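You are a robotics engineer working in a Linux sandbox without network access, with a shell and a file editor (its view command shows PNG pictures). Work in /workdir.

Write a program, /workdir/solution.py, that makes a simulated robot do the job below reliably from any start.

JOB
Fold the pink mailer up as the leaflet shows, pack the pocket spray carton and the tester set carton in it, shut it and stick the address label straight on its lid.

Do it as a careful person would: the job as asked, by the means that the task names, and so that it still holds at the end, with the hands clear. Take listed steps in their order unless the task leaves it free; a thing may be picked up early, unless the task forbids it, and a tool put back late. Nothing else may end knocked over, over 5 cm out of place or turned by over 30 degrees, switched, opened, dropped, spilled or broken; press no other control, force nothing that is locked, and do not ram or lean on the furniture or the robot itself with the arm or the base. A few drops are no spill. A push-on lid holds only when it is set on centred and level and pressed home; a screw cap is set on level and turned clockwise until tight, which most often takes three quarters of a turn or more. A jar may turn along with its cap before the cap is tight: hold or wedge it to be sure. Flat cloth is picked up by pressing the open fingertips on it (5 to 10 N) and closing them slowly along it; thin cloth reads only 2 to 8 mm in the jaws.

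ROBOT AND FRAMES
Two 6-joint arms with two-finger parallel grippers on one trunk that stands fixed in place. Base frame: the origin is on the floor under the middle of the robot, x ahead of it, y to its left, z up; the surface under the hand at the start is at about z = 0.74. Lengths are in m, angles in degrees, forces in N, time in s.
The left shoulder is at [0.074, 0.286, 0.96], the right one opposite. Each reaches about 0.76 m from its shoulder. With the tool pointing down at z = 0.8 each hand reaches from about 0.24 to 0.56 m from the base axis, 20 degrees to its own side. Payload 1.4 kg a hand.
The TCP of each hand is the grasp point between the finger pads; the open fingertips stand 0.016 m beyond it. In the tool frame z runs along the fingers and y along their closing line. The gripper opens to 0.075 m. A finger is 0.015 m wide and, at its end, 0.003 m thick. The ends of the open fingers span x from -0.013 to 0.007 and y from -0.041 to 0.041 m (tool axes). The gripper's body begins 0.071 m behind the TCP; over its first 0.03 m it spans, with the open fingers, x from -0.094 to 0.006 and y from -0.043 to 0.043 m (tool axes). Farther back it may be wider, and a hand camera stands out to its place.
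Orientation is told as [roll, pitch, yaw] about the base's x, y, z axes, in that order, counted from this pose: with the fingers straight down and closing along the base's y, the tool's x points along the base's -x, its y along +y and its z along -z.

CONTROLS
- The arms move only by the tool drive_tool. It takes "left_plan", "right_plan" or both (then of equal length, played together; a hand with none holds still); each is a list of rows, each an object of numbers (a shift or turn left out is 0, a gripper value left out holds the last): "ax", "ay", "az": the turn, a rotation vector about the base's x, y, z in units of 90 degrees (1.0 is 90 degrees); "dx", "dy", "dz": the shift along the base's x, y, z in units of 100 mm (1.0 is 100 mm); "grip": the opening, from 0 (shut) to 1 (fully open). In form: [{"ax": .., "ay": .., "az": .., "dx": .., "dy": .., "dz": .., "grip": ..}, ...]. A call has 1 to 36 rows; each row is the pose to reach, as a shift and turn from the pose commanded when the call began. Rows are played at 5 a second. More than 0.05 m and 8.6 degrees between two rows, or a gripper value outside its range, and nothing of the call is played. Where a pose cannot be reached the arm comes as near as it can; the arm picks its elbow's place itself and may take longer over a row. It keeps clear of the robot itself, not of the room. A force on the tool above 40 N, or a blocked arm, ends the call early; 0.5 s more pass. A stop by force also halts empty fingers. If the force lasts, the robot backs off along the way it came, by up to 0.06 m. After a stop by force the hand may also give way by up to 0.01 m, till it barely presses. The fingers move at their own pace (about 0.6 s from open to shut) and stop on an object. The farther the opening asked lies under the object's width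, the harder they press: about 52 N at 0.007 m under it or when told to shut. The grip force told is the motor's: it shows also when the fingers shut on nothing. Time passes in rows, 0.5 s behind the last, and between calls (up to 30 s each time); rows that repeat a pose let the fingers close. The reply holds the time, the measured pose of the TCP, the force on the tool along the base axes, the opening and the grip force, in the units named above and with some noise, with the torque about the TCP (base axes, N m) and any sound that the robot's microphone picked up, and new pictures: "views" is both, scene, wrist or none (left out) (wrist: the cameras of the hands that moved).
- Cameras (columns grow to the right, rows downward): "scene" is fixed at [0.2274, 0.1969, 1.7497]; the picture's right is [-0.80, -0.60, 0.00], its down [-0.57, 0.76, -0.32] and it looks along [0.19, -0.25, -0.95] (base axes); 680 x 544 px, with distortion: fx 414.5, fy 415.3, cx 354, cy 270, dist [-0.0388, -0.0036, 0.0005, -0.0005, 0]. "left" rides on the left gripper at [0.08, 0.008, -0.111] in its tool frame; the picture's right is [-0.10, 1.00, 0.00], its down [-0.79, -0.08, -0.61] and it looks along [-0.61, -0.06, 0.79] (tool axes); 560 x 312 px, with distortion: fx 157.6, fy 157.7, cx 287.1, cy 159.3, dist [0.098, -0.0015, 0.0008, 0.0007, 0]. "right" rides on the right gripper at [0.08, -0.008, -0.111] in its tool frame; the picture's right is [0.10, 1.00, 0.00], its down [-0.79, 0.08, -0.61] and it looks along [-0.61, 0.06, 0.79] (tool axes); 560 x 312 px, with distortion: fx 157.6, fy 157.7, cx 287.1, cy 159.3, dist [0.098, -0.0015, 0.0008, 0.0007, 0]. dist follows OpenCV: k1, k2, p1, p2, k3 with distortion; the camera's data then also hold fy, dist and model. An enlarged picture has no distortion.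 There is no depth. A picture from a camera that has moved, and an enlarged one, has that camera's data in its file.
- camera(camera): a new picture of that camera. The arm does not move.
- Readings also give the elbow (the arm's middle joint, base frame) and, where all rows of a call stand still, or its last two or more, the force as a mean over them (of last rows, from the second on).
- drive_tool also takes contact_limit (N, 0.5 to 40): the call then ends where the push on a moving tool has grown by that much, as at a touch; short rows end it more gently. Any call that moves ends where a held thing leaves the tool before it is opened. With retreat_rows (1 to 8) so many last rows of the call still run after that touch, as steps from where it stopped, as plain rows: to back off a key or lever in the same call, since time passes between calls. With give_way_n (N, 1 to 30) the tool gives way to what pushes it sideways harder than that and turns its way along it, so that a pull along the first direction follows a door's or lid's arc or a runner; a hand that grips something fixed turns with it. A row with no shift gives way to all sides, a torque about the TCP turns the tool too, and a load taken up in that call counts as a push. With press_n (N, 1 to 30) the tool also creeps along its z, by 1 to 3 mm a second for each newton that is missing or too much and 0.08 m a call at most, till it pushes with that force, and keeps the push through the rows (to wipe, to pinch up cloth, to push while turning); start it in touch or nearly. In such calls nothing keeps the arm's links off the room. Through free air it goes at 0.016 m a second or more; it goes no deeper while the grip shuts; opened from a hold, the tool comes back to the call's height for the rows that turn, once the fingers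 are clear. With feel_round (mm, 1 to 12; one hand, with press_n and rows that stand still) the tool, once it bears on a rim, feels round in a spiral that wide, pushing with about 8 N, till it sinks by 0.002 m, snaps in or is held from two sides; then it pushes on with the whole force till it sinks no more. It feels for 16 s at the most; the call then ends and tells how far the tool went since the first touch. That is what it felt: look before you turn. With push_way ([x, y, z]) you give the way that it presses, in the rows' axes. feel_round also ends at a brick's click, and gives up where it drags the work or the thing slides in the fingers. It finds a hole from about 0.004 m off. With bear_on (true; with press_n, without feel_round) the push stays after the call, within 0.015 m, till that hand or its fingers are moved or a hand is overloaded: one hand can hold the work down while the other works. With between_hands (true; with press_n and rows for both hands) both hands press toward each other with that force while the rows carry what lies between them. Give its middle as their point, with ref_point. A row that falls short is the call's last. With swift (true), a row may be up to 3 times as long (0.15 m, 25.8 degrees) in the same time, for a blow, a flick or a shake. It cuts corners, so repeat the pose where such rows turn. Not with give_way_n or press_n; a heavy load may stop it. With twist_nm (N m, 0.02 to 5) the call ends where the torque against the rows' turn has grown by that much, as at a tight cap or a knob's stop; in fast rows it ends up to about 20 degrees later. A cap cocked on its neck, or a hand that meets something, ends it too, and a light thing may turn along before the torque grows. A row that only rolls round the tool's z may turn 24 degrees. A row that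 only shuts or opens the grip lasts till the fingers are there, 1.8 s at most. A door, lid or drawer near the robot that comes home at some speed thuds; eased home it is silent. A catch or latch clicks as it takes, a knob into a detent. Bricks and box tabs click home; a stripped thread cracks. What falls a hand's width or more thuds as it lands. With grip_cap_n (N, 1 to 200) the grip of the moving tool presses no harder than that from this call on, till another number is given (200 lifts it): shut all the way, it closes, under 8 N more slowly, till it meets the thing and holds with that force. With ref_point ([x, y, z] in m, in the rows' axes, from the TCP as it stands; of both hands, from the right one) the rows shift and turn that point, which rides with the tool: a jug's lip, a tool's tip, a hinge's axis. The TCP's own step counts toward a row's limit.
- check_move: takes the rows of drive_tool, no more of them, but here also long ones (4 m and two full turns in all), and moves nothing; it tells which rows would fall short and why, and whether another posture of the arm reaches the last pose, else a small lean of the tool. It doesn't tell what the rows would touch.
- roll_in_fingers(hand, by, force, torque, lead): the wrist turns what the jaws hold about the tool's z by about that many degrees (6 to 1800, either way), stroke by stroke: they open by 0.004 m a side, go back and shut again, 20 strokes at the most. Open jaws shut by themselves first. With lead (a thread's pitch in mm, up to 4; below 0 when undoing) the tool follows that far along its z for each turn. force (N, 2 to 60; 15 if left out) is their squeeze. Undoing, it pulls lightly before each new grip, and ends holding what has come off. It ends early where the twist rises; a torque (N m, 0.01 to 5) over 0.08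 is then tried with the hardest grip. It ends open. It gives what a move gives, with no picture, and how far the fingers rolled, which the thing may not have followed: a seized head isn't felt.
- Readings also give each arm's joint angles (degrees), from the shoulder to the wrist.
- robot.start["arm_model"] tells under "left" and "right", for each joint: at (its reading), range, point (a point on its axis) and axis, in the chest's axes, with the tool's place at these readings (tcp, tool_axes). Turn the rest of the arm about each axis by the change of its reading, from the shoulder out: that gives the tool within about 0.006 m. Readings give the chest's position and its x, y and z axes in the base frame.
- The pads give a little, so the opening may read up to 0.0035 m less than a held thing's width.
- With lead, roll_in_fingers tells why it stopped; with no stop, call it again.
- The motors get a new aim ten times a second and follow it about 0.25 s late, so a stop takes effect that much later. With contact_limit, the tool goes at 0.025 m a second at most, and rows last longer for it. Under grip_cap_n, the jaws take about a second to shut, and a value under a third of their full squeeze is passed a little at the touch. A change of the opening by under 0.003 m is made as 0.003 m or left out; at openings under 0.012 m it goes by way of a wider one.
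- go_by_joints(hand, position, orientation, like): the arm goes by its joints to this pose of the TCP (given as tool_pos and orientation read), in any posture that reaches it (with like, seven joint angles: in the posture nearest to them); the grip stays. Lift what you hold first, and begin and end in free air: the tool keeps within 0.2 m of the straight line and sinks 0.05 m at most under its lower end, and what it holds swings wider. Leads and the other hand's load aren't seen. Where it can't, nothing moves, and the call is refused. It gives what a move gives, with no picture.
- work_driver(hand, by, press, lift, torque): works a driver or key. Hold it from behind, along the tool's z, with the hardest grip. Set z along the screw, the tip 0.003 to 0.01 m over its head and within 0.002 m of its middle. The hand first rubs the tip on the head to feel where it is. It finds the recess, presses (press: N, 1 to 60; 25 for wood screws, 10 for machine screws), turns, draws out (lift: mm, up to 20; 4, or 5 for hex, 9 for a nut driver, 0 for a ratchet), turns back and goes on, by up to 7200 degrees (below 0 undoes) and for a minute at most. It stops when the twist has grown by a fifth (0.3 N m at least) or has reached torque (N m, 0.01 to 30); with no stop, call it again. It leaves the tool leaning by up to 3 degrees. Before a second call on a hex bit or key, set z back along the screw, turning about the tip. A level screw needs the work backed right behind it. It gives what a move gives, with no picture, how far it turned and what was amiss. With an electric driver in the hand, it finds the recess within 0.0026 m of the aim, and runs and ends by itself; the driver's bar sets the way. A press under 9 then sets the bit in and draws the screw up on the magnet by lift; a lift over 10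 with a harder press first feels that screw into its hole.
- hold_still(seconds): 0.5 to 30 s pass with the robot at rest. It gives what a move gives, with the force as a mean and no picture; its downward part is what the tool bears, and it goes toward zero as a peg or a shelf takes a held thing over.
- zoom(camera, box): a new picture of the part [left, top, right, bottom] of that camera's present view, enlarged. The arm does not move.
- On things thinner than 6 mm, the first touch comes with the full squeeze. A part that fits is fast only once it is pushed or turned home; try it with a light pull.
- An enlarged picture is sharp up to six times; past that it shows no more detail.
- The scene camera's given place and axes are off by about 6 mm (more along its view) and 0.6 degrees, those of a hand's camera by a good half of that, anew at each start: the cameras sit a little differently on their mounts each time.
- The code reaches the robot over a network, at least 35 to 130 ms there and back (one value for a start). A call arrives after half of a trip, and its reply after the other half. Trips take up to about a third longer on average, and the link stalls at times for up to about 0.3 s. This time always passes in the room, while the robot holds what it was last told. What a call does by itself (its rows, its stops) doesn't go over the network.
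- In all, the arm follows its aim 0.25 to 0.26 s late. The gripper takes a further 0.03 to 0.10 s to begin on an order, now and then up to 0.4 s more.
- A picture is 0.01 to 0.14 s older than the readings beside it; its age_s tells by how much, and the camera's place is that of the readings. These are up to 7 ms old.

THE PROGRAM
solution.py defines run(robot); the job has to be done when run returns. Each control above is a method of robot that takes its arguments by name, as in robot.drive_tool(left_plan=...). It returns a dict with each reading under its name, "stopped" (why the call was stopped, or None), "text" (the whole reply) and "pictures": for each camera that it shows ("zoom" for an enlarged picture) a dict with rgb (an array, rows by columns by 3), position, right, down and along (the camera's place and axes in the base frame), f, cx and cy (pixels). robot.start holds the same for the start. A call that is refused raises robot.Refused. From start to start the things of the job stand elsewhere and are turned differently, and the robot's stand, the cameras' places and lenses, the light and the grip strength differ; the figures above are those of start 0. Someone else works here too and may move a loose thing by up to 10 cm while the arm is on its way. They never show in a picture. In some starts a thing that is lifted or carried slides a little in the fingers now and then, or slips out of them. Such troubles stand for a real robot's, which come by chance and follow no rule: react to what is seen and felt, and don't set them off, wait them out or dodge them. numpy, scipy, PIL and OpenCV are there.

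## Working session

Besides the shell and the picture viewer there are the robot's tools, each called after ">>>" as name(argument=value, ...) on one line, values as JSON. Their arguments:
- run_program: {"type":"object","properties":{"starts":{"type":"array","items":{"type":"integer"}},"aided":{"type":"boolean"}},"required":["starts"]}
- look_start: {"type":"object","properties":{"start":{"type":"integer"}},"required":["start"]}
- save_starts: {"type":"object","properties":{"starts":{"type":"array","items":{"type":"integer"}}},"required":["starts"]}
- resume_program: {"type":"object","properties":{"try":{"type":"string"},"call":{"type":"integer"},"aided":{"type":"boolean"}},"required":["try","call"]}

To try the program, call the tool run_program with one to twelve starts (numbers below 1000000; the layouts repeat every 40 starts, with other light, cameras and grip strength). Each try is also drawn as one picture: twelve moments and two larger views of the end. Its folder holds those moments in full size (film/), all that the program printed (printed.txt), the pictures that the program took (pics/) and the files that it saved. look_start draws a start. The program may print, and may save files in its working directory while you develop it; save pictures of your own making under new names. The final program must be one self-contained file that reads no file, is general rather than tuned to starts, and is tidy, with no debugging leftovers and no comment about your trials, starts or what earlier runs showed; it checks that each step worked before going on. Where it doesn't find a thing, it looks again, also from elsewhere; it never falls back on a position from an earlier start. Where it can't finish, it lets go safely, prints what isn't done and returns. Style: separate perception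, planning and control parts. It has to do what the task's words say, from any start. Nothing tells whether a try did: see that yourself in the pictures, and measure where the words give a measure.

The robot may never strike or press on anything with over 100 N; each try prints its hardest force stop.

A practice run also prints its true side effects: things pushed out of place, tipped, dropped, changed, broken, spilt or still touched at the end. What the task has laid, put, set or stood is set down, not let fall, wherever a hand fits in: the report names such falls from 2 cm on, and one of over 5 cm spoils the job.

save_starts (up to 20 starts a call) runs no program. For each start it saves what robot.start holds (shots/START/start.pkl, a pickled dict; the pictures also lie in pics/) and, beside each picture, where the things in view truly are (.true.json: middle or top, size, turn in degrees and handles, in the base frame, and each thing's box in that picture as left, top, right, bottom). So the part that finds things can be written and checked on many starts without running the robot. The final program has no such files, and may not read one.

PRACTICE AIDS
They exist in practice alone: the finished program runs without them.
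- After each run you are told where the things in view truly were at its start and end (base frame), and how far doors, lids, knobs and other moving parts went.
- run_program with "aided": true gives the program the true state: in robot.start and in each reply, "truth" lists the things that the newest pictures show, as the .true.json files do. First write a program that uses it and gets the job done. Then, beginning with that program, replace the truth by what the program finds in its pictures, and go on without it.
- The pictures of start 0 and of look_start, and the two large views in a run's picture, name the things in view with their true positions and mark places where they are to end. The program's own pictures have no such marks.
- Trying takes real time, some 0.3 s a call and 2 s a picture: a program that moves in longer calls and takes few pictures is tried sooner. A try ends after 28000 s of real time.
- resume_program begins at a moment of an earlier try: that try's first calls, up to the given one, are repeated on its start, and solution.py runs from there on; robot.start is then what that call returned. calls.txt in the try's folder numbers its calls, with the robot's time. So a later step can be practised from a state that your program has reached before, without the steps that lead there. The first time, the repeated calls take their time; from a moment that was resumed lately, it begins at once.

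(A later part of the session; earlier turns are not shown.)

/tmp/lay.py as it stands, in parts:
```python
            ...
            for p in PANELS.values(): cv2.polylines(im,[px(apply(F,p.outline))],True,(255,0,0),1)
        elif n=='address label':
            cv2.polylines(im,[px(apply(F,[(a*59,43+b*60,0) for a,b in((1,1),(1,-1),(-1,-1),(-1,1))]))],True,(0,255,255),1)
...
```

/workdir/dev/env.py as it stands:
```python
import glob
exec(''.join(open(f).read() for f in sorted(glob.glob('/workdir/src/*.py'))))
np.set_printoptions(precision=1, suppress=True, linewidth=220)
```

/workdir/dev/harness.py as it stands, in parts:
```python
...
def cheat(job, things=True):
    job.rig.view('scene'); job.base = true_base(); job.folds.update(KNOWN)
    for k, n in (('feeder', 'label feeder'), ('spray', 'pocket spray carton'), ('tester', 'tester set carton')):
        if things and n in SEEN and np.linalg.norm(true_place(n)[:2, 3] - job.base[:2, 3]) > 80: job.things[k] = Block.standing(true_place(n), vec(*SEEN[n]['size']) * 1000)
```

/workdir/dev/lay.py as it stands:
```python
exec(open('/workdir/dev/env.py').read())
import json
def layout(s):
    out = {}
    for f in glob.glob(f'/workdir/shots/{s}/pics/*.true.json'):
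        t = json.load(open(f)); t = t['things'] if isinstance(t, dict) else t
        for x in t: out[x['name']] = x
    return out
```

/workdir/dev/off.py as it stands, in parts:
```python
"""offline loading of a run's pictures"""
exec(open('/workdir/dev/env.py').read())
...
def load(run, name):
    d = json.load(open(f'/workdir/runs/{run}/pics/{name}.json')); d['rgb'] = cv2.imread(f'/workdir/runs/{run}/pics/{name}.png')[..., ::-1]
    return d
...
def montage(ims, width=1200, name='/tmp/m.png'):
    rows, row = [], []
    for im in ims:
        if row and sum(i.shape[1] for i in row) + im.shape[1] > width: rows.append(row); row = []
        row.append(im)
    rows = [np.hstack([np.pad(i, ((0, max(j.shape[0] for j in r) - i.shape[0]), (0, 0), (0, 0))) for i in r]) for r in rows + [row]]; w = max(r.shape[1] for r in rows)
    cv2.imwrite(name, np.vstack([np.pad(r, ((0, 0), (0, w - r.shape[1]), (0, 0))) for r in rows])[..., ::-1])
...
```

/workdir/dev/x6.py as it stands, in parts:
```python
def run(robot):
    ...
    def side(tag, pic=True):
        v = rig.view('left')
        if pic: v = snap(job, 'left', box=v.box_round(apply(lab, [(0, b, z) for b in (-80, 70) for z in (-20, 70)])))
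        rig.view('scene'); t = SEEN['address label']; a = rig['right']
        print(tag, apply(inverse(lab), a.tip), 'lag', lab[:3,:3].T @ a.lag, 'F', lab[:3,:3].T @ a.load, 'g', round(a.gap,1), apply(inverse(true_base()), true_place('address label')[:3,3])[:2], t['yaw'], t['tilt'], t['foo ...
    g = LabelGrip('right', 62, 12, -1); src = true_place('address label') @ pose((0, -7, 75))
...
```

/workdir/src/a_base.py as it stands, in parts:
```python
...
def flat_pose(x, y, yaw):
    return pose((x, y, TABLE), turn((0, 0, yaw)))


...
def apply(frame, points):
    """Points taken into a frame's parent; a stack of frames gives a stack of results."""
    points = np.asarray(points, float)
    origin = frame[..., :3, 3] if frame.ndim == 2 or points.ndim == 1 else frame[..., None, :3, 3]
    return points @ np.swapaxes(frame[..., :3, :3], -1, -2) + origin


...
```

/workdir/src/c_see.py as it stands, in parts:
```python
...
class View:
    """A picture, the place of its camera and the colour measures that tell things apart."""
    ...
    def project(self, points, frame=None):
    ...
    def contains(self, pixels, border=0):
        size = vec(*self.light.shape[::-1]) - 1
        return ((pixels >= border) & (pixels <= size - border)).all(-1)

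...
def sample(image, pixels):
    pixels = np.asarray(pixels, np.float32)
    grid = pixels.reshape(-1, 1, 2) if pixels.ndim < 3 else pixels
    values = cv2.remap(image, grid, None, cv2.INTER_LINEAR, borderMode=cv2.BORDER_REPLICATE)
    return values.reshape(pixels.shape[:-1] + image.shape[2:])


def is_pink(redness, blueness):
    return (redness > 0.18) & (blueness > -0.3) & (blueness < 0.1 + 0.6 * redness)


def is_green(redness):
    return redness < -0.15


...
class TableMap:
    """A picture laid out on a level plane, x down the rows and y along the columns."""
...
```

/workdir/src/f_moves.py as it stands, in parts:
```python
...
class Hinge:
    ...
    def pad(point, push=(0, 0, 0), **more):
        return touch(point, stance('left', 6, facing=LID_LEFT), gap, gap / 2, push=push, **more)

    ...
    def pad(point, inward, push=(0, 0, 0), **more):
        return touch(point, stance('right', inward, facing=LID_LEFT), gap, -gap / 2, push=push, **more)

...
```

View /workdir/runs/062_start11/snaps.png

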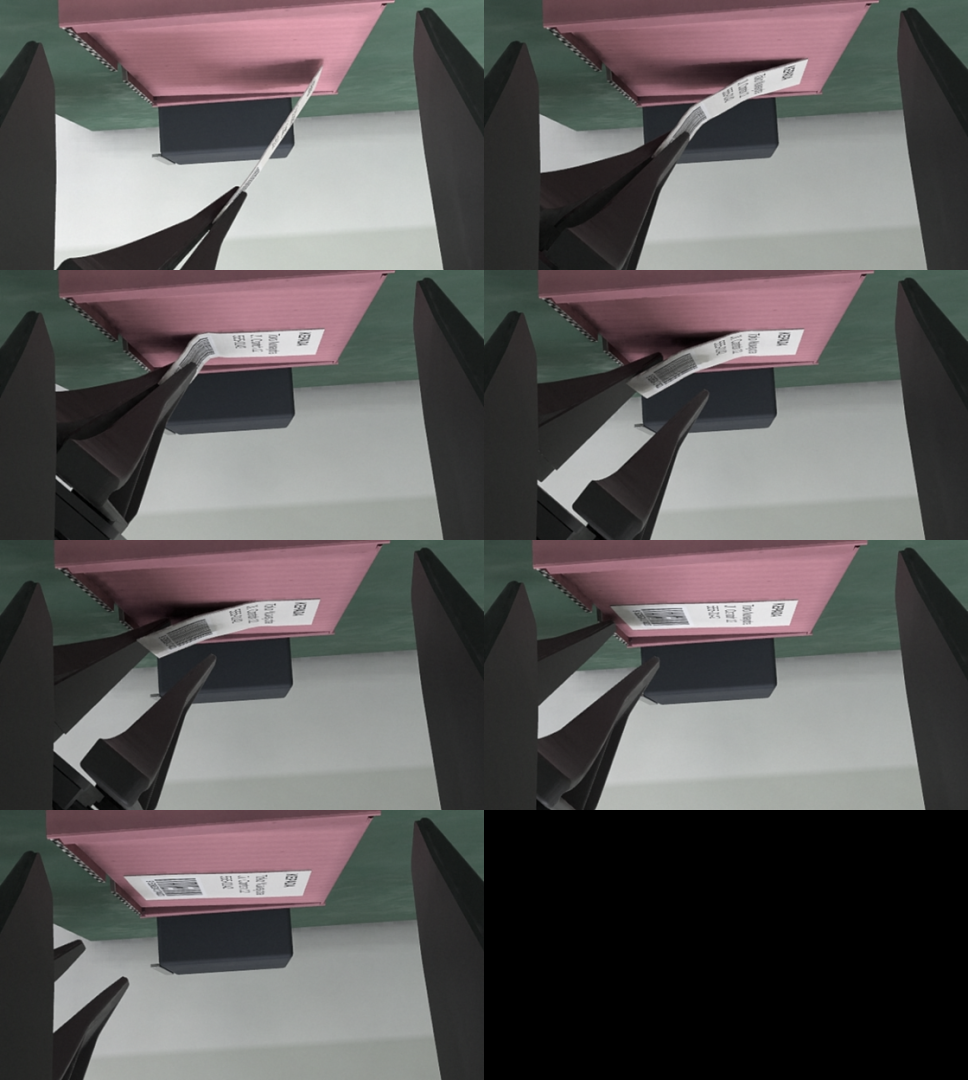

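```bash
cd /workdir && python3 - <<'E'
exec(open('dev/off.py').read())
ims=[]
for s in range(20):
    st=pickle.load(open(f'shots/{s}/start.pkl','rb')); v=View(st['pictures']['scene'])
    x,y=np.meshgrid(np.arange(900,60,-4.6),np.arange(560,-640,-4.6),indexing='ij')
    px=v.project(np.stack([x,y,x*0+740],-1)); im=sample(v.rgb,px).copy(); im[~v.contains(px)]=0
    for xx in (200,400,600): im[int((900-xx)/4.6),::5]=(255,255,0)
    for yy in (-300,0,300): im[::5,int((560-yy)/4.6)]=(255,255,0)
    cv2.putText(im,f'{s} '+' '.join(str(int(c/10)) for c in v.told[:3,3])+f' f{v.focal[0]:.0f}',(3,12),0,0.42,(255,0,0),1); ims.append(np.pad(im,((0,2),(0,2),(0,0))))
montage(ims,1330)
E
```

```text
(no output)
```

View /tmp/m.png

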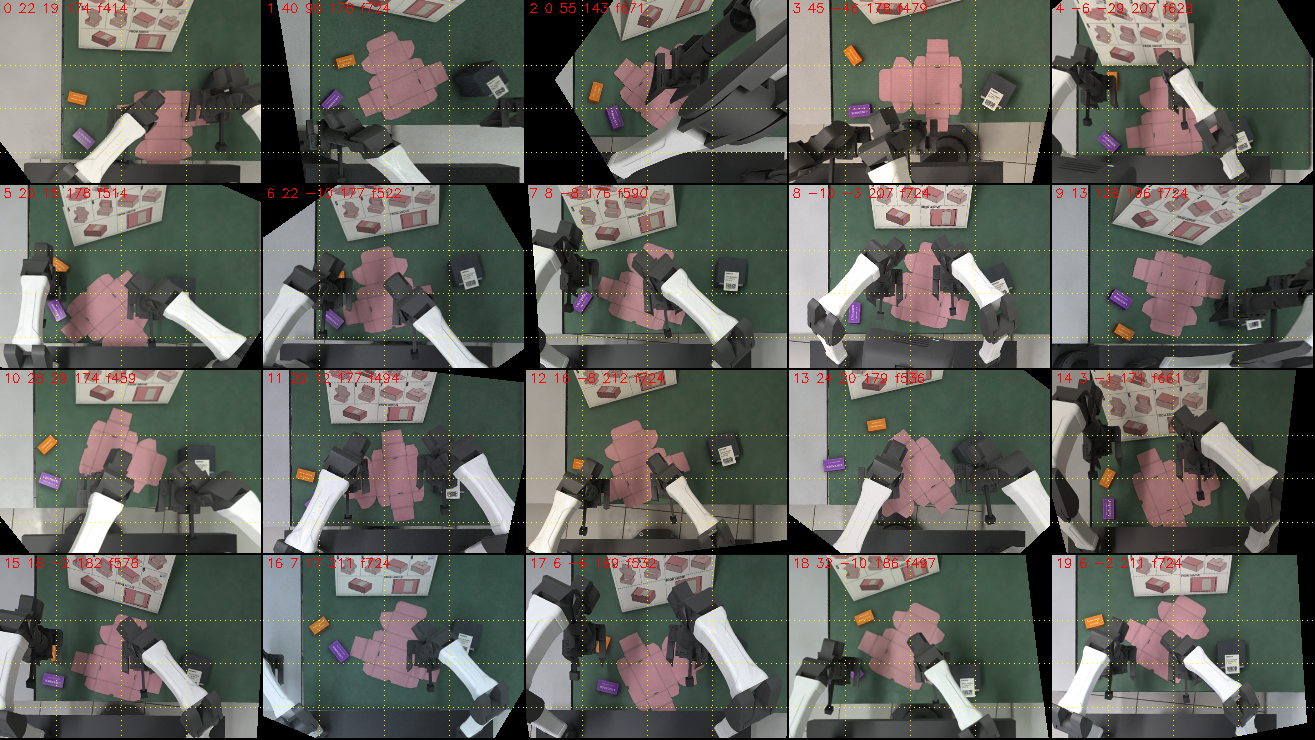

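```bash
cd /workdir && python3 - <<'E'
exec(open('dev/off.py').read()); exec(open('dev/lay.py').read())
from collections import defaultdict
R=defaultdict(list)
for s in range(20):
    L=layout(s); st=pickle.load(open(f'shots/{s}/start.pkl','rb')); v=View(st['pictures']['scene'])
    if 'mailer leaflet' in L: t=L['mailer leaflet']; print(s,t['centre'],t['size'],t['yaw'],t['tilt'],t['foot_top_z'])
    T={x['name'] for x in (lambda t:t['things'] if isinstance(t,dict) else t)(json.load(open(f'shots/{s}/pics/000_scene.true.json')))}
    for n in ('pocket spray carton','tester set carton','address label','label feeder'):
        if n in T:
            t=L[n]; f=flat_pose(t['centre'][0]*1000,t['centre'][1]*1000,t['yaw']); h=t['foot_top_z'][1]*1000-740
            p=apply(f,[(a,b+(30 if 'feeder' in n else 0),h) for a in np.linspace(-20,20,9) for b in np.linspace(-12,12,5)]); px=v.project(p)
            R[n].append([np.median(sample(i,px)) for i in (v.redness,v.blueness,v.light)])
    ch=TableMap(v,low=(330,-300),high=(600,250)); g=is_green(ch.redness); p=is_pink(ch.redness,ch.blueness)
    for n,m in (('green',g),('pink',p)): R[n].append([np.median(i[m]) for i in (ch.redness,ch.blueness,ch.light)])
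np.set_printoptions(precision=2)
for n,r in R.items():
    r=np.array(r); print(n,len(r)); print(np.sort(r,0).T[:,[0,1,len(r)//2,-2,-1]].tolist().__repr__().replace('\n','') if 0 else np.sort(r,0).T[:,[0,1,len(r)//2,-2,-1]].ravel())
E
```

```text
pocket spray carton 20
[-0.04 -0.01  0.36  0.49  0.51 -0.08 -0.04  0.56  0.67  0.68  3.48  4.17  4.85  5.48  5.5 ]
tester set carton 20
[-0.16 -0.04  0.43  0.53  0.58 -1.07 -0.88 -0.67 -0.02 -0.    3.12  3.47  4.83  5.05  5.56]
address label 20
[-0.09 -0.03 -0.01  0.03  0.06 -0.09 -0.08 -0.02  0.03  0.04  3.45  4.05  5.2   5.46  5.51]
green 20
[-0.32 -0.28 -0.24 -0.19 -0.16 -0.22 -0.21 -0.17 -0.1  -0.07  3.95  4.14  4.29  4.55  4.57]
pink 20
[ 0.2   0.26  0.3   0.35  0.36 -0.02 -0.02  0.03  0.09  0.11  4.77  4.79  4.93  5.07  5.07]
label feeder 8
[-0.1  -0.1  -0.03  0.    0.01 -0.03 -0.01  0.02  0.04  0.07  3.71  3.97  4.2   4.28  4.5 ]
```

```bash
cd /workdir && python3 - <<'E'
exec(open('dev/off.py').read())
montage([cv2.imread(f'shots/{s}/pics/000_{c}.png')[...,::-1] for s,c in ((4,'left'),(14,'right'),(10,'left'),(16,'right'))],1130)
E
```

```text
(no output)
```

View /tmp/m.png

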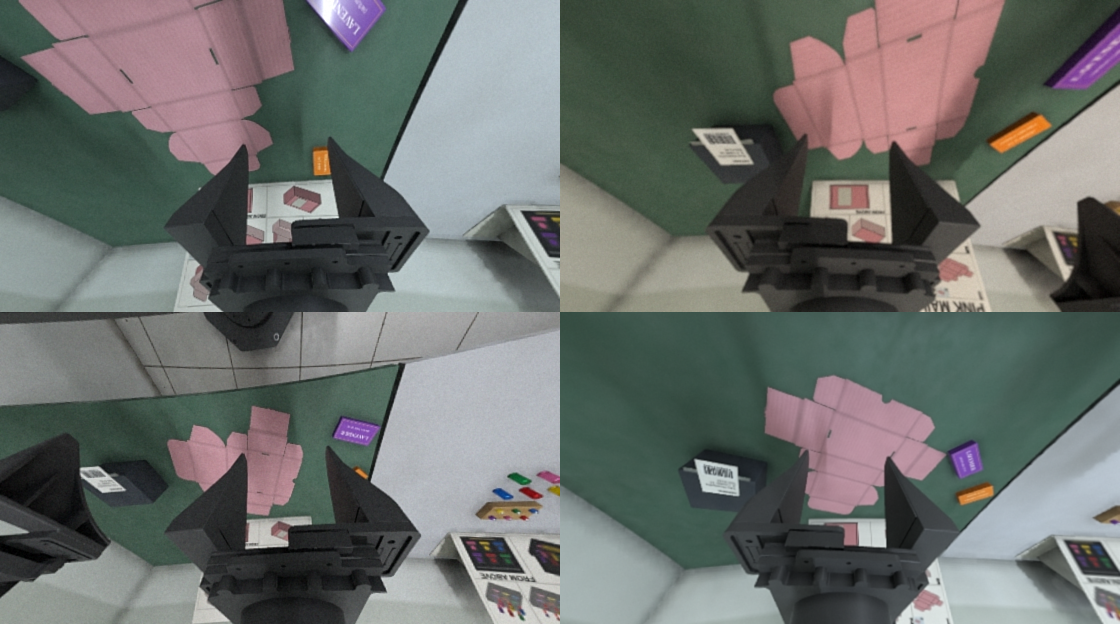

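```bash
cd /workdir && ls && wc -l src/*.py src_old/*.py dev/*.py && cat src/a_base.py src/b_arm.py
```

```text
dev
pics
runs
shots
solution.py
src
src_old
start0
   171 src/a_base.py
   134 src/b_arm.py
   326 src/c_see.py
   100 src/e_plan.py
   273 src/f_moves.py
   191 src/g_ctrl.py
   126 src/h_job.py
   161 src_old/a_base.py
    91 src_old/b_arm.py
   326 src_old/c_see.py
   193 src_old/d_ctrl.py
    69 src_old/e_plan.py
   394 src_old/f_job.py
    25 dev/e1.py
    18 dev/e2.py
     9 dev/ed.py
     3 dev/env.py
    98 dev/harness.py
     8 dev/lay.py
    97 dev/lib0.py
    10 dev/mk.py
    12 dev/mont.py
    33 dev/off.py
    20 dev/rect.py
    20 dev/x1.py
    32 dev/x2.py
    24 dev/x3.py
     5 dev/x4.py
     5 dev/x5.py
    27 dev/x6.py
    32 dev/x7.py
  3033 total
"""Fold the pink mailer, pack both cartons, shut it and stick the label on its lid.

All lengths inside the program are millimetres and all angles degrees.
Mailer axes: u to the right, v from the front wall towards the lid, w upwards.
"""
import re

import cv2
import numpy as np
from scipy.spatial.transform import Rotation

# ============================================================== geometry

TABLE = 740.0
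HANDS = ('left', 'right')
SIDE = {'left': 1, 'right': -1}
OTHER = {'left': 'right', 'right': 'left'}
MARK = {'left': '-', 'right': '+'}
DOWN = np.diag([-1.0, 1.0, -1.0])


class Failure(Exception):
    """A step that could not be made to work."""


def vec(*parts):
    return np.array(parts, float)


def unit(v):
    v = np.asarray(v, float)
    return v / np.linalg.norm(v)


def sind(angle):
    return np.sin(np.radians(angle))


def cosd(angle):
    return np.cos(np.radians(angle))


def wrap(angle, period=360):
    return (angle + period / 2) % period - period / 2


def turn(rotvec):
    """Rotation matrix of a rotation vector given in degrees."""
    return cv2.Rodrigues(np.radians(np.asarray(rotvec, float)))[0]


def turn_of(matrix):
    return Rotation.from_matrix(matrix).as_rotvec(degrees=True)


def pose(position=(0, 0, 0), rotation=np.eye(3)):
    out = np.eye(4)
    out[:3, :3], out[:3, 3] = rotation, position
    return out


def about(point, rotvec):
    """The rigid motion that turns about an axis through a point."""
    rotation = turn(rotvec)
    return pose(point - rotation @ point, rotation)


def flat_pose(x, y, yaw):
    return pose((x, y, TABLE), turn((0, 0, yaw)))


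def yaw_of(frame):
    return np.degrees(np.arctan2(frame[1, 0], frame[0, 0]))


def inverse(frame):
    return pose(-frame[:3, :3].T @ frame[:3, 3], frame[:3, :3].T)


def apply(frame, points):
    """Points taken into a frame's parent; a stack of frames gives a stack of results."""
    points = np.asarray(points, float)
    origin = frame[..., :3, 3] if frame.ndim == 2 or points.ndim == 1 else frame[..., None, :3, 3]
    return points @ np.swapaxes(frame[..., :3, :3], -1, -2) + origin


def dot(a, b):
    return (a * b).sum(-1)


def arc(centre, radius, first, last, count):
    return [(centre[0] + radius * cosd(a), centre[1] + radius * sind(a))
            for a in np.linspace(first, last, count)]


def along_edges(polygon, spacing):
    """Evenly spaced points on a polygon's edges, with the direction of their edge."""
    points, ways = [], []
    for a, b in zip(polygon, np.roll(polygon, -1, 0)):
        count = max(1, round(np.linalg.norm(b - a) / spacing))
        points += [a + (b - a) * (k + 0.5) / count for k in range(count)]
        ways += [unit(b - a)] * count
    return np.array(points), np.array(ways)


# ============================================================== the mailer's shape

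CARD = 1.6
HALF_U, HALF_V = 87.0, 51.3
WALL = 58.5
EAR_U, WING_U = 84.2, 77.2
TOP_U, INNER_U, FLAP_END = 145.5, 151.4, 208.3
LID_V, TUCK_V, TUCK_END = 109.7, 209.4, 262.5


class Panel:
    """One flat piece of the blank and the crease that joins it to its parent."""

    def __init__(self, parent, pivot, axis, outline):
        self.parent = parent
        self.pivot, self.axis = vec(*pivot, CARD / 2), vec(*axis, 0)
        self.outline = np.array([(u, v, CARD / 2) for u, v in outline])


def mailer_panels():
    """The panels by name; '+' marks those on the +u side and '-' those opposite."""
    def both_sides(half):
        return half + [(-u, v) for u, v in half[::-1]]

    panels = {
        'base': Panel(None, (0, 0), (0, 0), both_sides([(HALF_U, -HALF_V), (HALF_U, HALF_V)])),
        'front': Panel('base', (0, -HALF_V), (-1, 0), both_sides(
            arc((0, -LID_V), 11, 75, 0, 4) + [(85, -LID_V), (85, -HALF_V)])),
        'back': Panel('base', (0, HALF_V), (1, 0), both_sides([(85, HALF_V), (85, LID_V)])),
        'lid': Panel('back', (0, LID_V), (1, 0), both_sides([(78, LID_V), (78, TUCK_V)])),
        'tuck': Panel('lid', (0, TUCK_V), (1, 0), both_sides(
            [(73, TUCK_V)] + arc((53, TUCK_END - 20), 20, 0, 90, 5)))}
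    ear = [(EAR_U, 54), (127, 54), (131.3, 58), (131.3, 92), (106, 107), (EAR_U, 108.5)]
    wing = [(WING_U, 112.5), (86, 114), (92, 116.5), (102, 123.3), (113, 134.7), (122, 146.7),
            (127.3, 155.5), (127.3, 187), (WING_U, 204.5)]
    for mark, s in (('+', 1), ('-', -1)):
        def add(name, parent, outline):
            panels[name + mark] = Panel(parent, (s * outline[0][0], 0), (0, -s),
                                        [(s * u, v) for u, v in outline])

        def strip(u0, v0, u1, v1):
            return [(u0, -v0), (u1, -v1), (u1, v1), (u0, v0)]

        add('front ear', 'front', [(u, -v) for u, v in ear])
        add('back ear', 'back', ear)
        add('outer', 'base', strip(HALF_U, 52.5, TOP_U, 52.5))
        add('top', 'outer' + mark, strip(TOP_U, 48.7, INNER_U, 48.7))
        add('inner', 'top' + mark, strip(INNER_U, 48.3, FLAP_END, 45.5))
        add('wing', 'lid', wing)
    return panels


PANELS = mailer_panels()
CREASES = [name for name in PANELS if name != 'base']


def panel_frames(base, folds):
    """For each panel, the motion that takes it from the flat blank to its folded place."""
    frames = {'base': base}
    for name in CREASES:
        panel = PANELS[name]
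        angle = folds.get(name, 0)
        frames[name] = frames[panel.parent]
        if angle:
            frames[name] = frames[name] @ about(panel.pivot, panel.axis * angle)
    return frames


# ============================================================== the robot's shape

FULL_GAP = 75.0
TIP = vec(1, 0, 16)
WRIST = vec(-44, 0, -166)
SHOULDER = vec(60, 300, 960)
UPPER_ARM, FOREARM, WRIST_LINK, ELBOW_BEND = 264.0, 252.2, 74.0, 13.76
JOINT_RANGE = np.array([[-148, 173], [-88, 118], [2, 175], [-88, 88], [2, 178], [-118, 118]])
UP = vec(0, 0, 1)


def arm_places(hand, joints):
    """Forward kinematics, also for stacks: the elbow, the forearm's end and the tool's pose."""
    s = SIDE[hand]
    swing, lift, elbow, pitch, side, roll = np.moveaxis(np.asarray(joints, float)[..., None], -2, 0)
    out = cosd(swing) * (1, 0, 0) - s * sind(swing) * (0, 1, 0)
    fore, bend = lift + elbow - ELBOW_BEND, lift + elbow + pitch
    link = out * sind(bend) + UP * cosd(bend)
    knee = SHOULDER * (1, s, 1) + out * (20 + UPPER_ARM * sind(lift)) + UP * UPPER_ARM * cosd(lift)
    end = knee + FOREARM * (out * sind(fore) + UP * cosd(fore))
    z = link * sind(side) + s * cosd(side) * np.cross(UP, out)
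    x = out * cosd(bend) - UP * sind(bend)
    x = x * cosd(roll) - s * sind(roll) * np.cross(z, x)
    tool = np.zeros(x.shape[:-1] + (4, 4))
    tool[..., :3, :3] = np.stack([x, np.cross(z, x), z], -1)
    tool[..., :3, 3], tool[..., 3, 3] = end + link * WRIST_LINK - tool[..., :3, :3] @ WRIST, 1
    return knee, end, tool


def tool_pose(hand, joints):
    return arm_places(hand, joints)[2]


def joints_for(hand, tool):
    """Inverse kinematics, also for stacks; out of reach, it gives the stretched arm."""
    s = SIDE[hand]
    wrist = apply(tool, WRIST) - SHOULDER * (1, s, 1)
    out = wrist * (1, 1, 0) / np.hypot(wrist[..., :1], wrist[..., 1:2])
    z = tool[..., :3, 2]
    bend = np.degrees(np.arctan2(dot(z, out), z[..., 2])) % 360
    far = dot(wrist, out) - 20 - WRIST_LINK * sind(bend)
    high = wrist[..., 2] - WRIST_LINK * cosd(bend)
    spread = (far ** 2 + high ** 2 - UPPER_ARM ** 2 - FOREARM ** 2) / (2 * UPPER_ARM * FOREARM)
    knee = np.arccos(np.clip(spread, -1, 1))
    lift = np.degrees(np.arctan2(far, high)
                      - np.arctan2(FOREARM * np.sin(knee), UPPER_ARM + FOREARM * np.cos(knee)))
    elbow = np.degrees(knee) + ELBOW_BEND
    x = out * cosd(bend)[..., None] - UP * sind(bend)[..., None]
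    side = np.arccos(np.clip(s * dot(z, np.cross(UP, out)), -1, 1))
    roll = np.arctan2(dot(tool[..., :3, 0], np.cross(z, x)), dot(tool[..., :3, 0], x))
    return np.stack([-s * np.degrees(np.arctan2(out[..., 1], out[..., 0])), lift, elbow,
                     bend - lift - elbow, np.degrees(side), -s * np.degrees(roll)], -1)


def joint_room(hand, tool):
    """Degrees left before the first joint meets its end, or the arm is stretched."""
    joints = joints_for(hand, tool)
    ends = np.minimum(joints - JOINT_RANGE[:, 0], JOINT_RANGE[:, 1] - joints).min(-1)
    return np.minimum(ends, joints[..., 2] - ELBOW_BEND - 8)


def pointing(way, camera):
    """Tool axes with the fingers along `way` and the hand's camera on the side of `camera`."""
    z = unit(way)
    x = unit(np.asarray(camera, float) - z * (z @ camera))
    return np.stack([x, np.cross(z, x), z], 1)


def lean(hand, inward=0.0, forward=0.0, yaw=0.0):
    """Tool axes with the fingers tilted from straight down towards the middle and ahead."""
    s = SIDE[hand]
    return turn((-s * inward, 0, 0)) @ turn((0, -forward, 0)) @ turn((0, 0, s * yaw)) @ DOWN


def within_reach(hand, tool, room=8):
    """The pose, drawn towards the arm's own place as far as is needed to reach it."""
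    way = unit((vec(300, SIDE[hand] * 280, 0) - tool[:3, 3]) * (1, 1, 0))
    options = [pose(way * shift) @ tool for shift in range(0, 300, 10)]
    return next((option for option in options if joint_room(hand, option) >= room), options[-1])


def tip_at(point, rotation, across=0.0):
    """The tool pose with the fingertips at a point, or the spot `across` from their middle."""
    return pose(point - rotation @ (TIP + (0, across, 0)), rotation)


def tip_slopes(hand, joints):
    """How the fingertips move with each joint, in metres per radian."""
    tips = apply(tool_pose(hand, joints + np.eye(7, 6) * 0.01), TIP)
    return (tips[:6] - tips[6]).T / np.radians(0.01) / 1000


def within_range(joints, room=3):
    return np.clip(joints, JOINT_RANGE[:, 0] + room, JOINT_RANGE[:, 1] - room)


def hand_balls(gap):
    """Balls (x, y, z, radius) in tool axes that fill the hand and its camera."""
    finger = [(1, 12, 5.5), (-3, 0, 8), (-4, -15, 11), (-22, -16, 10), (-8, -36, 14),
              (-36, -36, 14), (-9, -55, 16), (-42, -55, 16), (-78, -55, 15)]
    wide = max(43, gap / 2 + 28) - 15
    return np.array(
        [(x, s * (gap / 2 + radius * (0.4 - z / 110)), z, radius)
         for x, z, radius in finger for s in (1, -1)]
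        + [(x, y, -73, 16) for x in (-80, -56, -32, -8) for y in (-wide, 0, wide)]
        + [(-44, 0, -105, 31), (-44, 0, -132, 31), (*WRIST, 46),
           (25, 0, -100, 12), (55, 0, -112, 12), (85, 0, -118, 24)])


def arm_balls(hand, tools, on_hand):
    """For a stack of tool poses, the centres and radii of balls that fill hand and forearm."""
    knee, end, _ = arm_places(hand, joints_for(hand, tools))
    forearm = end[:, None] + (knee - end)[:, None] * np.linspace(0, 1, 6)[:, None]
    return (np.concatenate([apply(tools, on_hand[:, :3]), forearm], 1),
            np.append(on_hand[:, 3], [42] * 6))


class Stop:
    """A point on a hand's way: pose, opening, the force to exert, speed to it and rest there."""

    def __init__(self, tool=None, gap=None, push=(0, 0, 0), speed=120.0, rest=0.0):
        self.tool, self.gap, self.push = tool, gap, np.asarray(push, float)
        self.speed, self.rest = speed, rest

    def but(self, **changes):
        return Stop(**{**vars(self), **changes})

    def placed(self, frame):
        return self.but(tool=frame @ self.tool, push=frame[:3, :3] @ self.push)

    def moved(self, shift, **changes):
        return self.but(tool=pose(shift) @ self.tool, **changes)
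```

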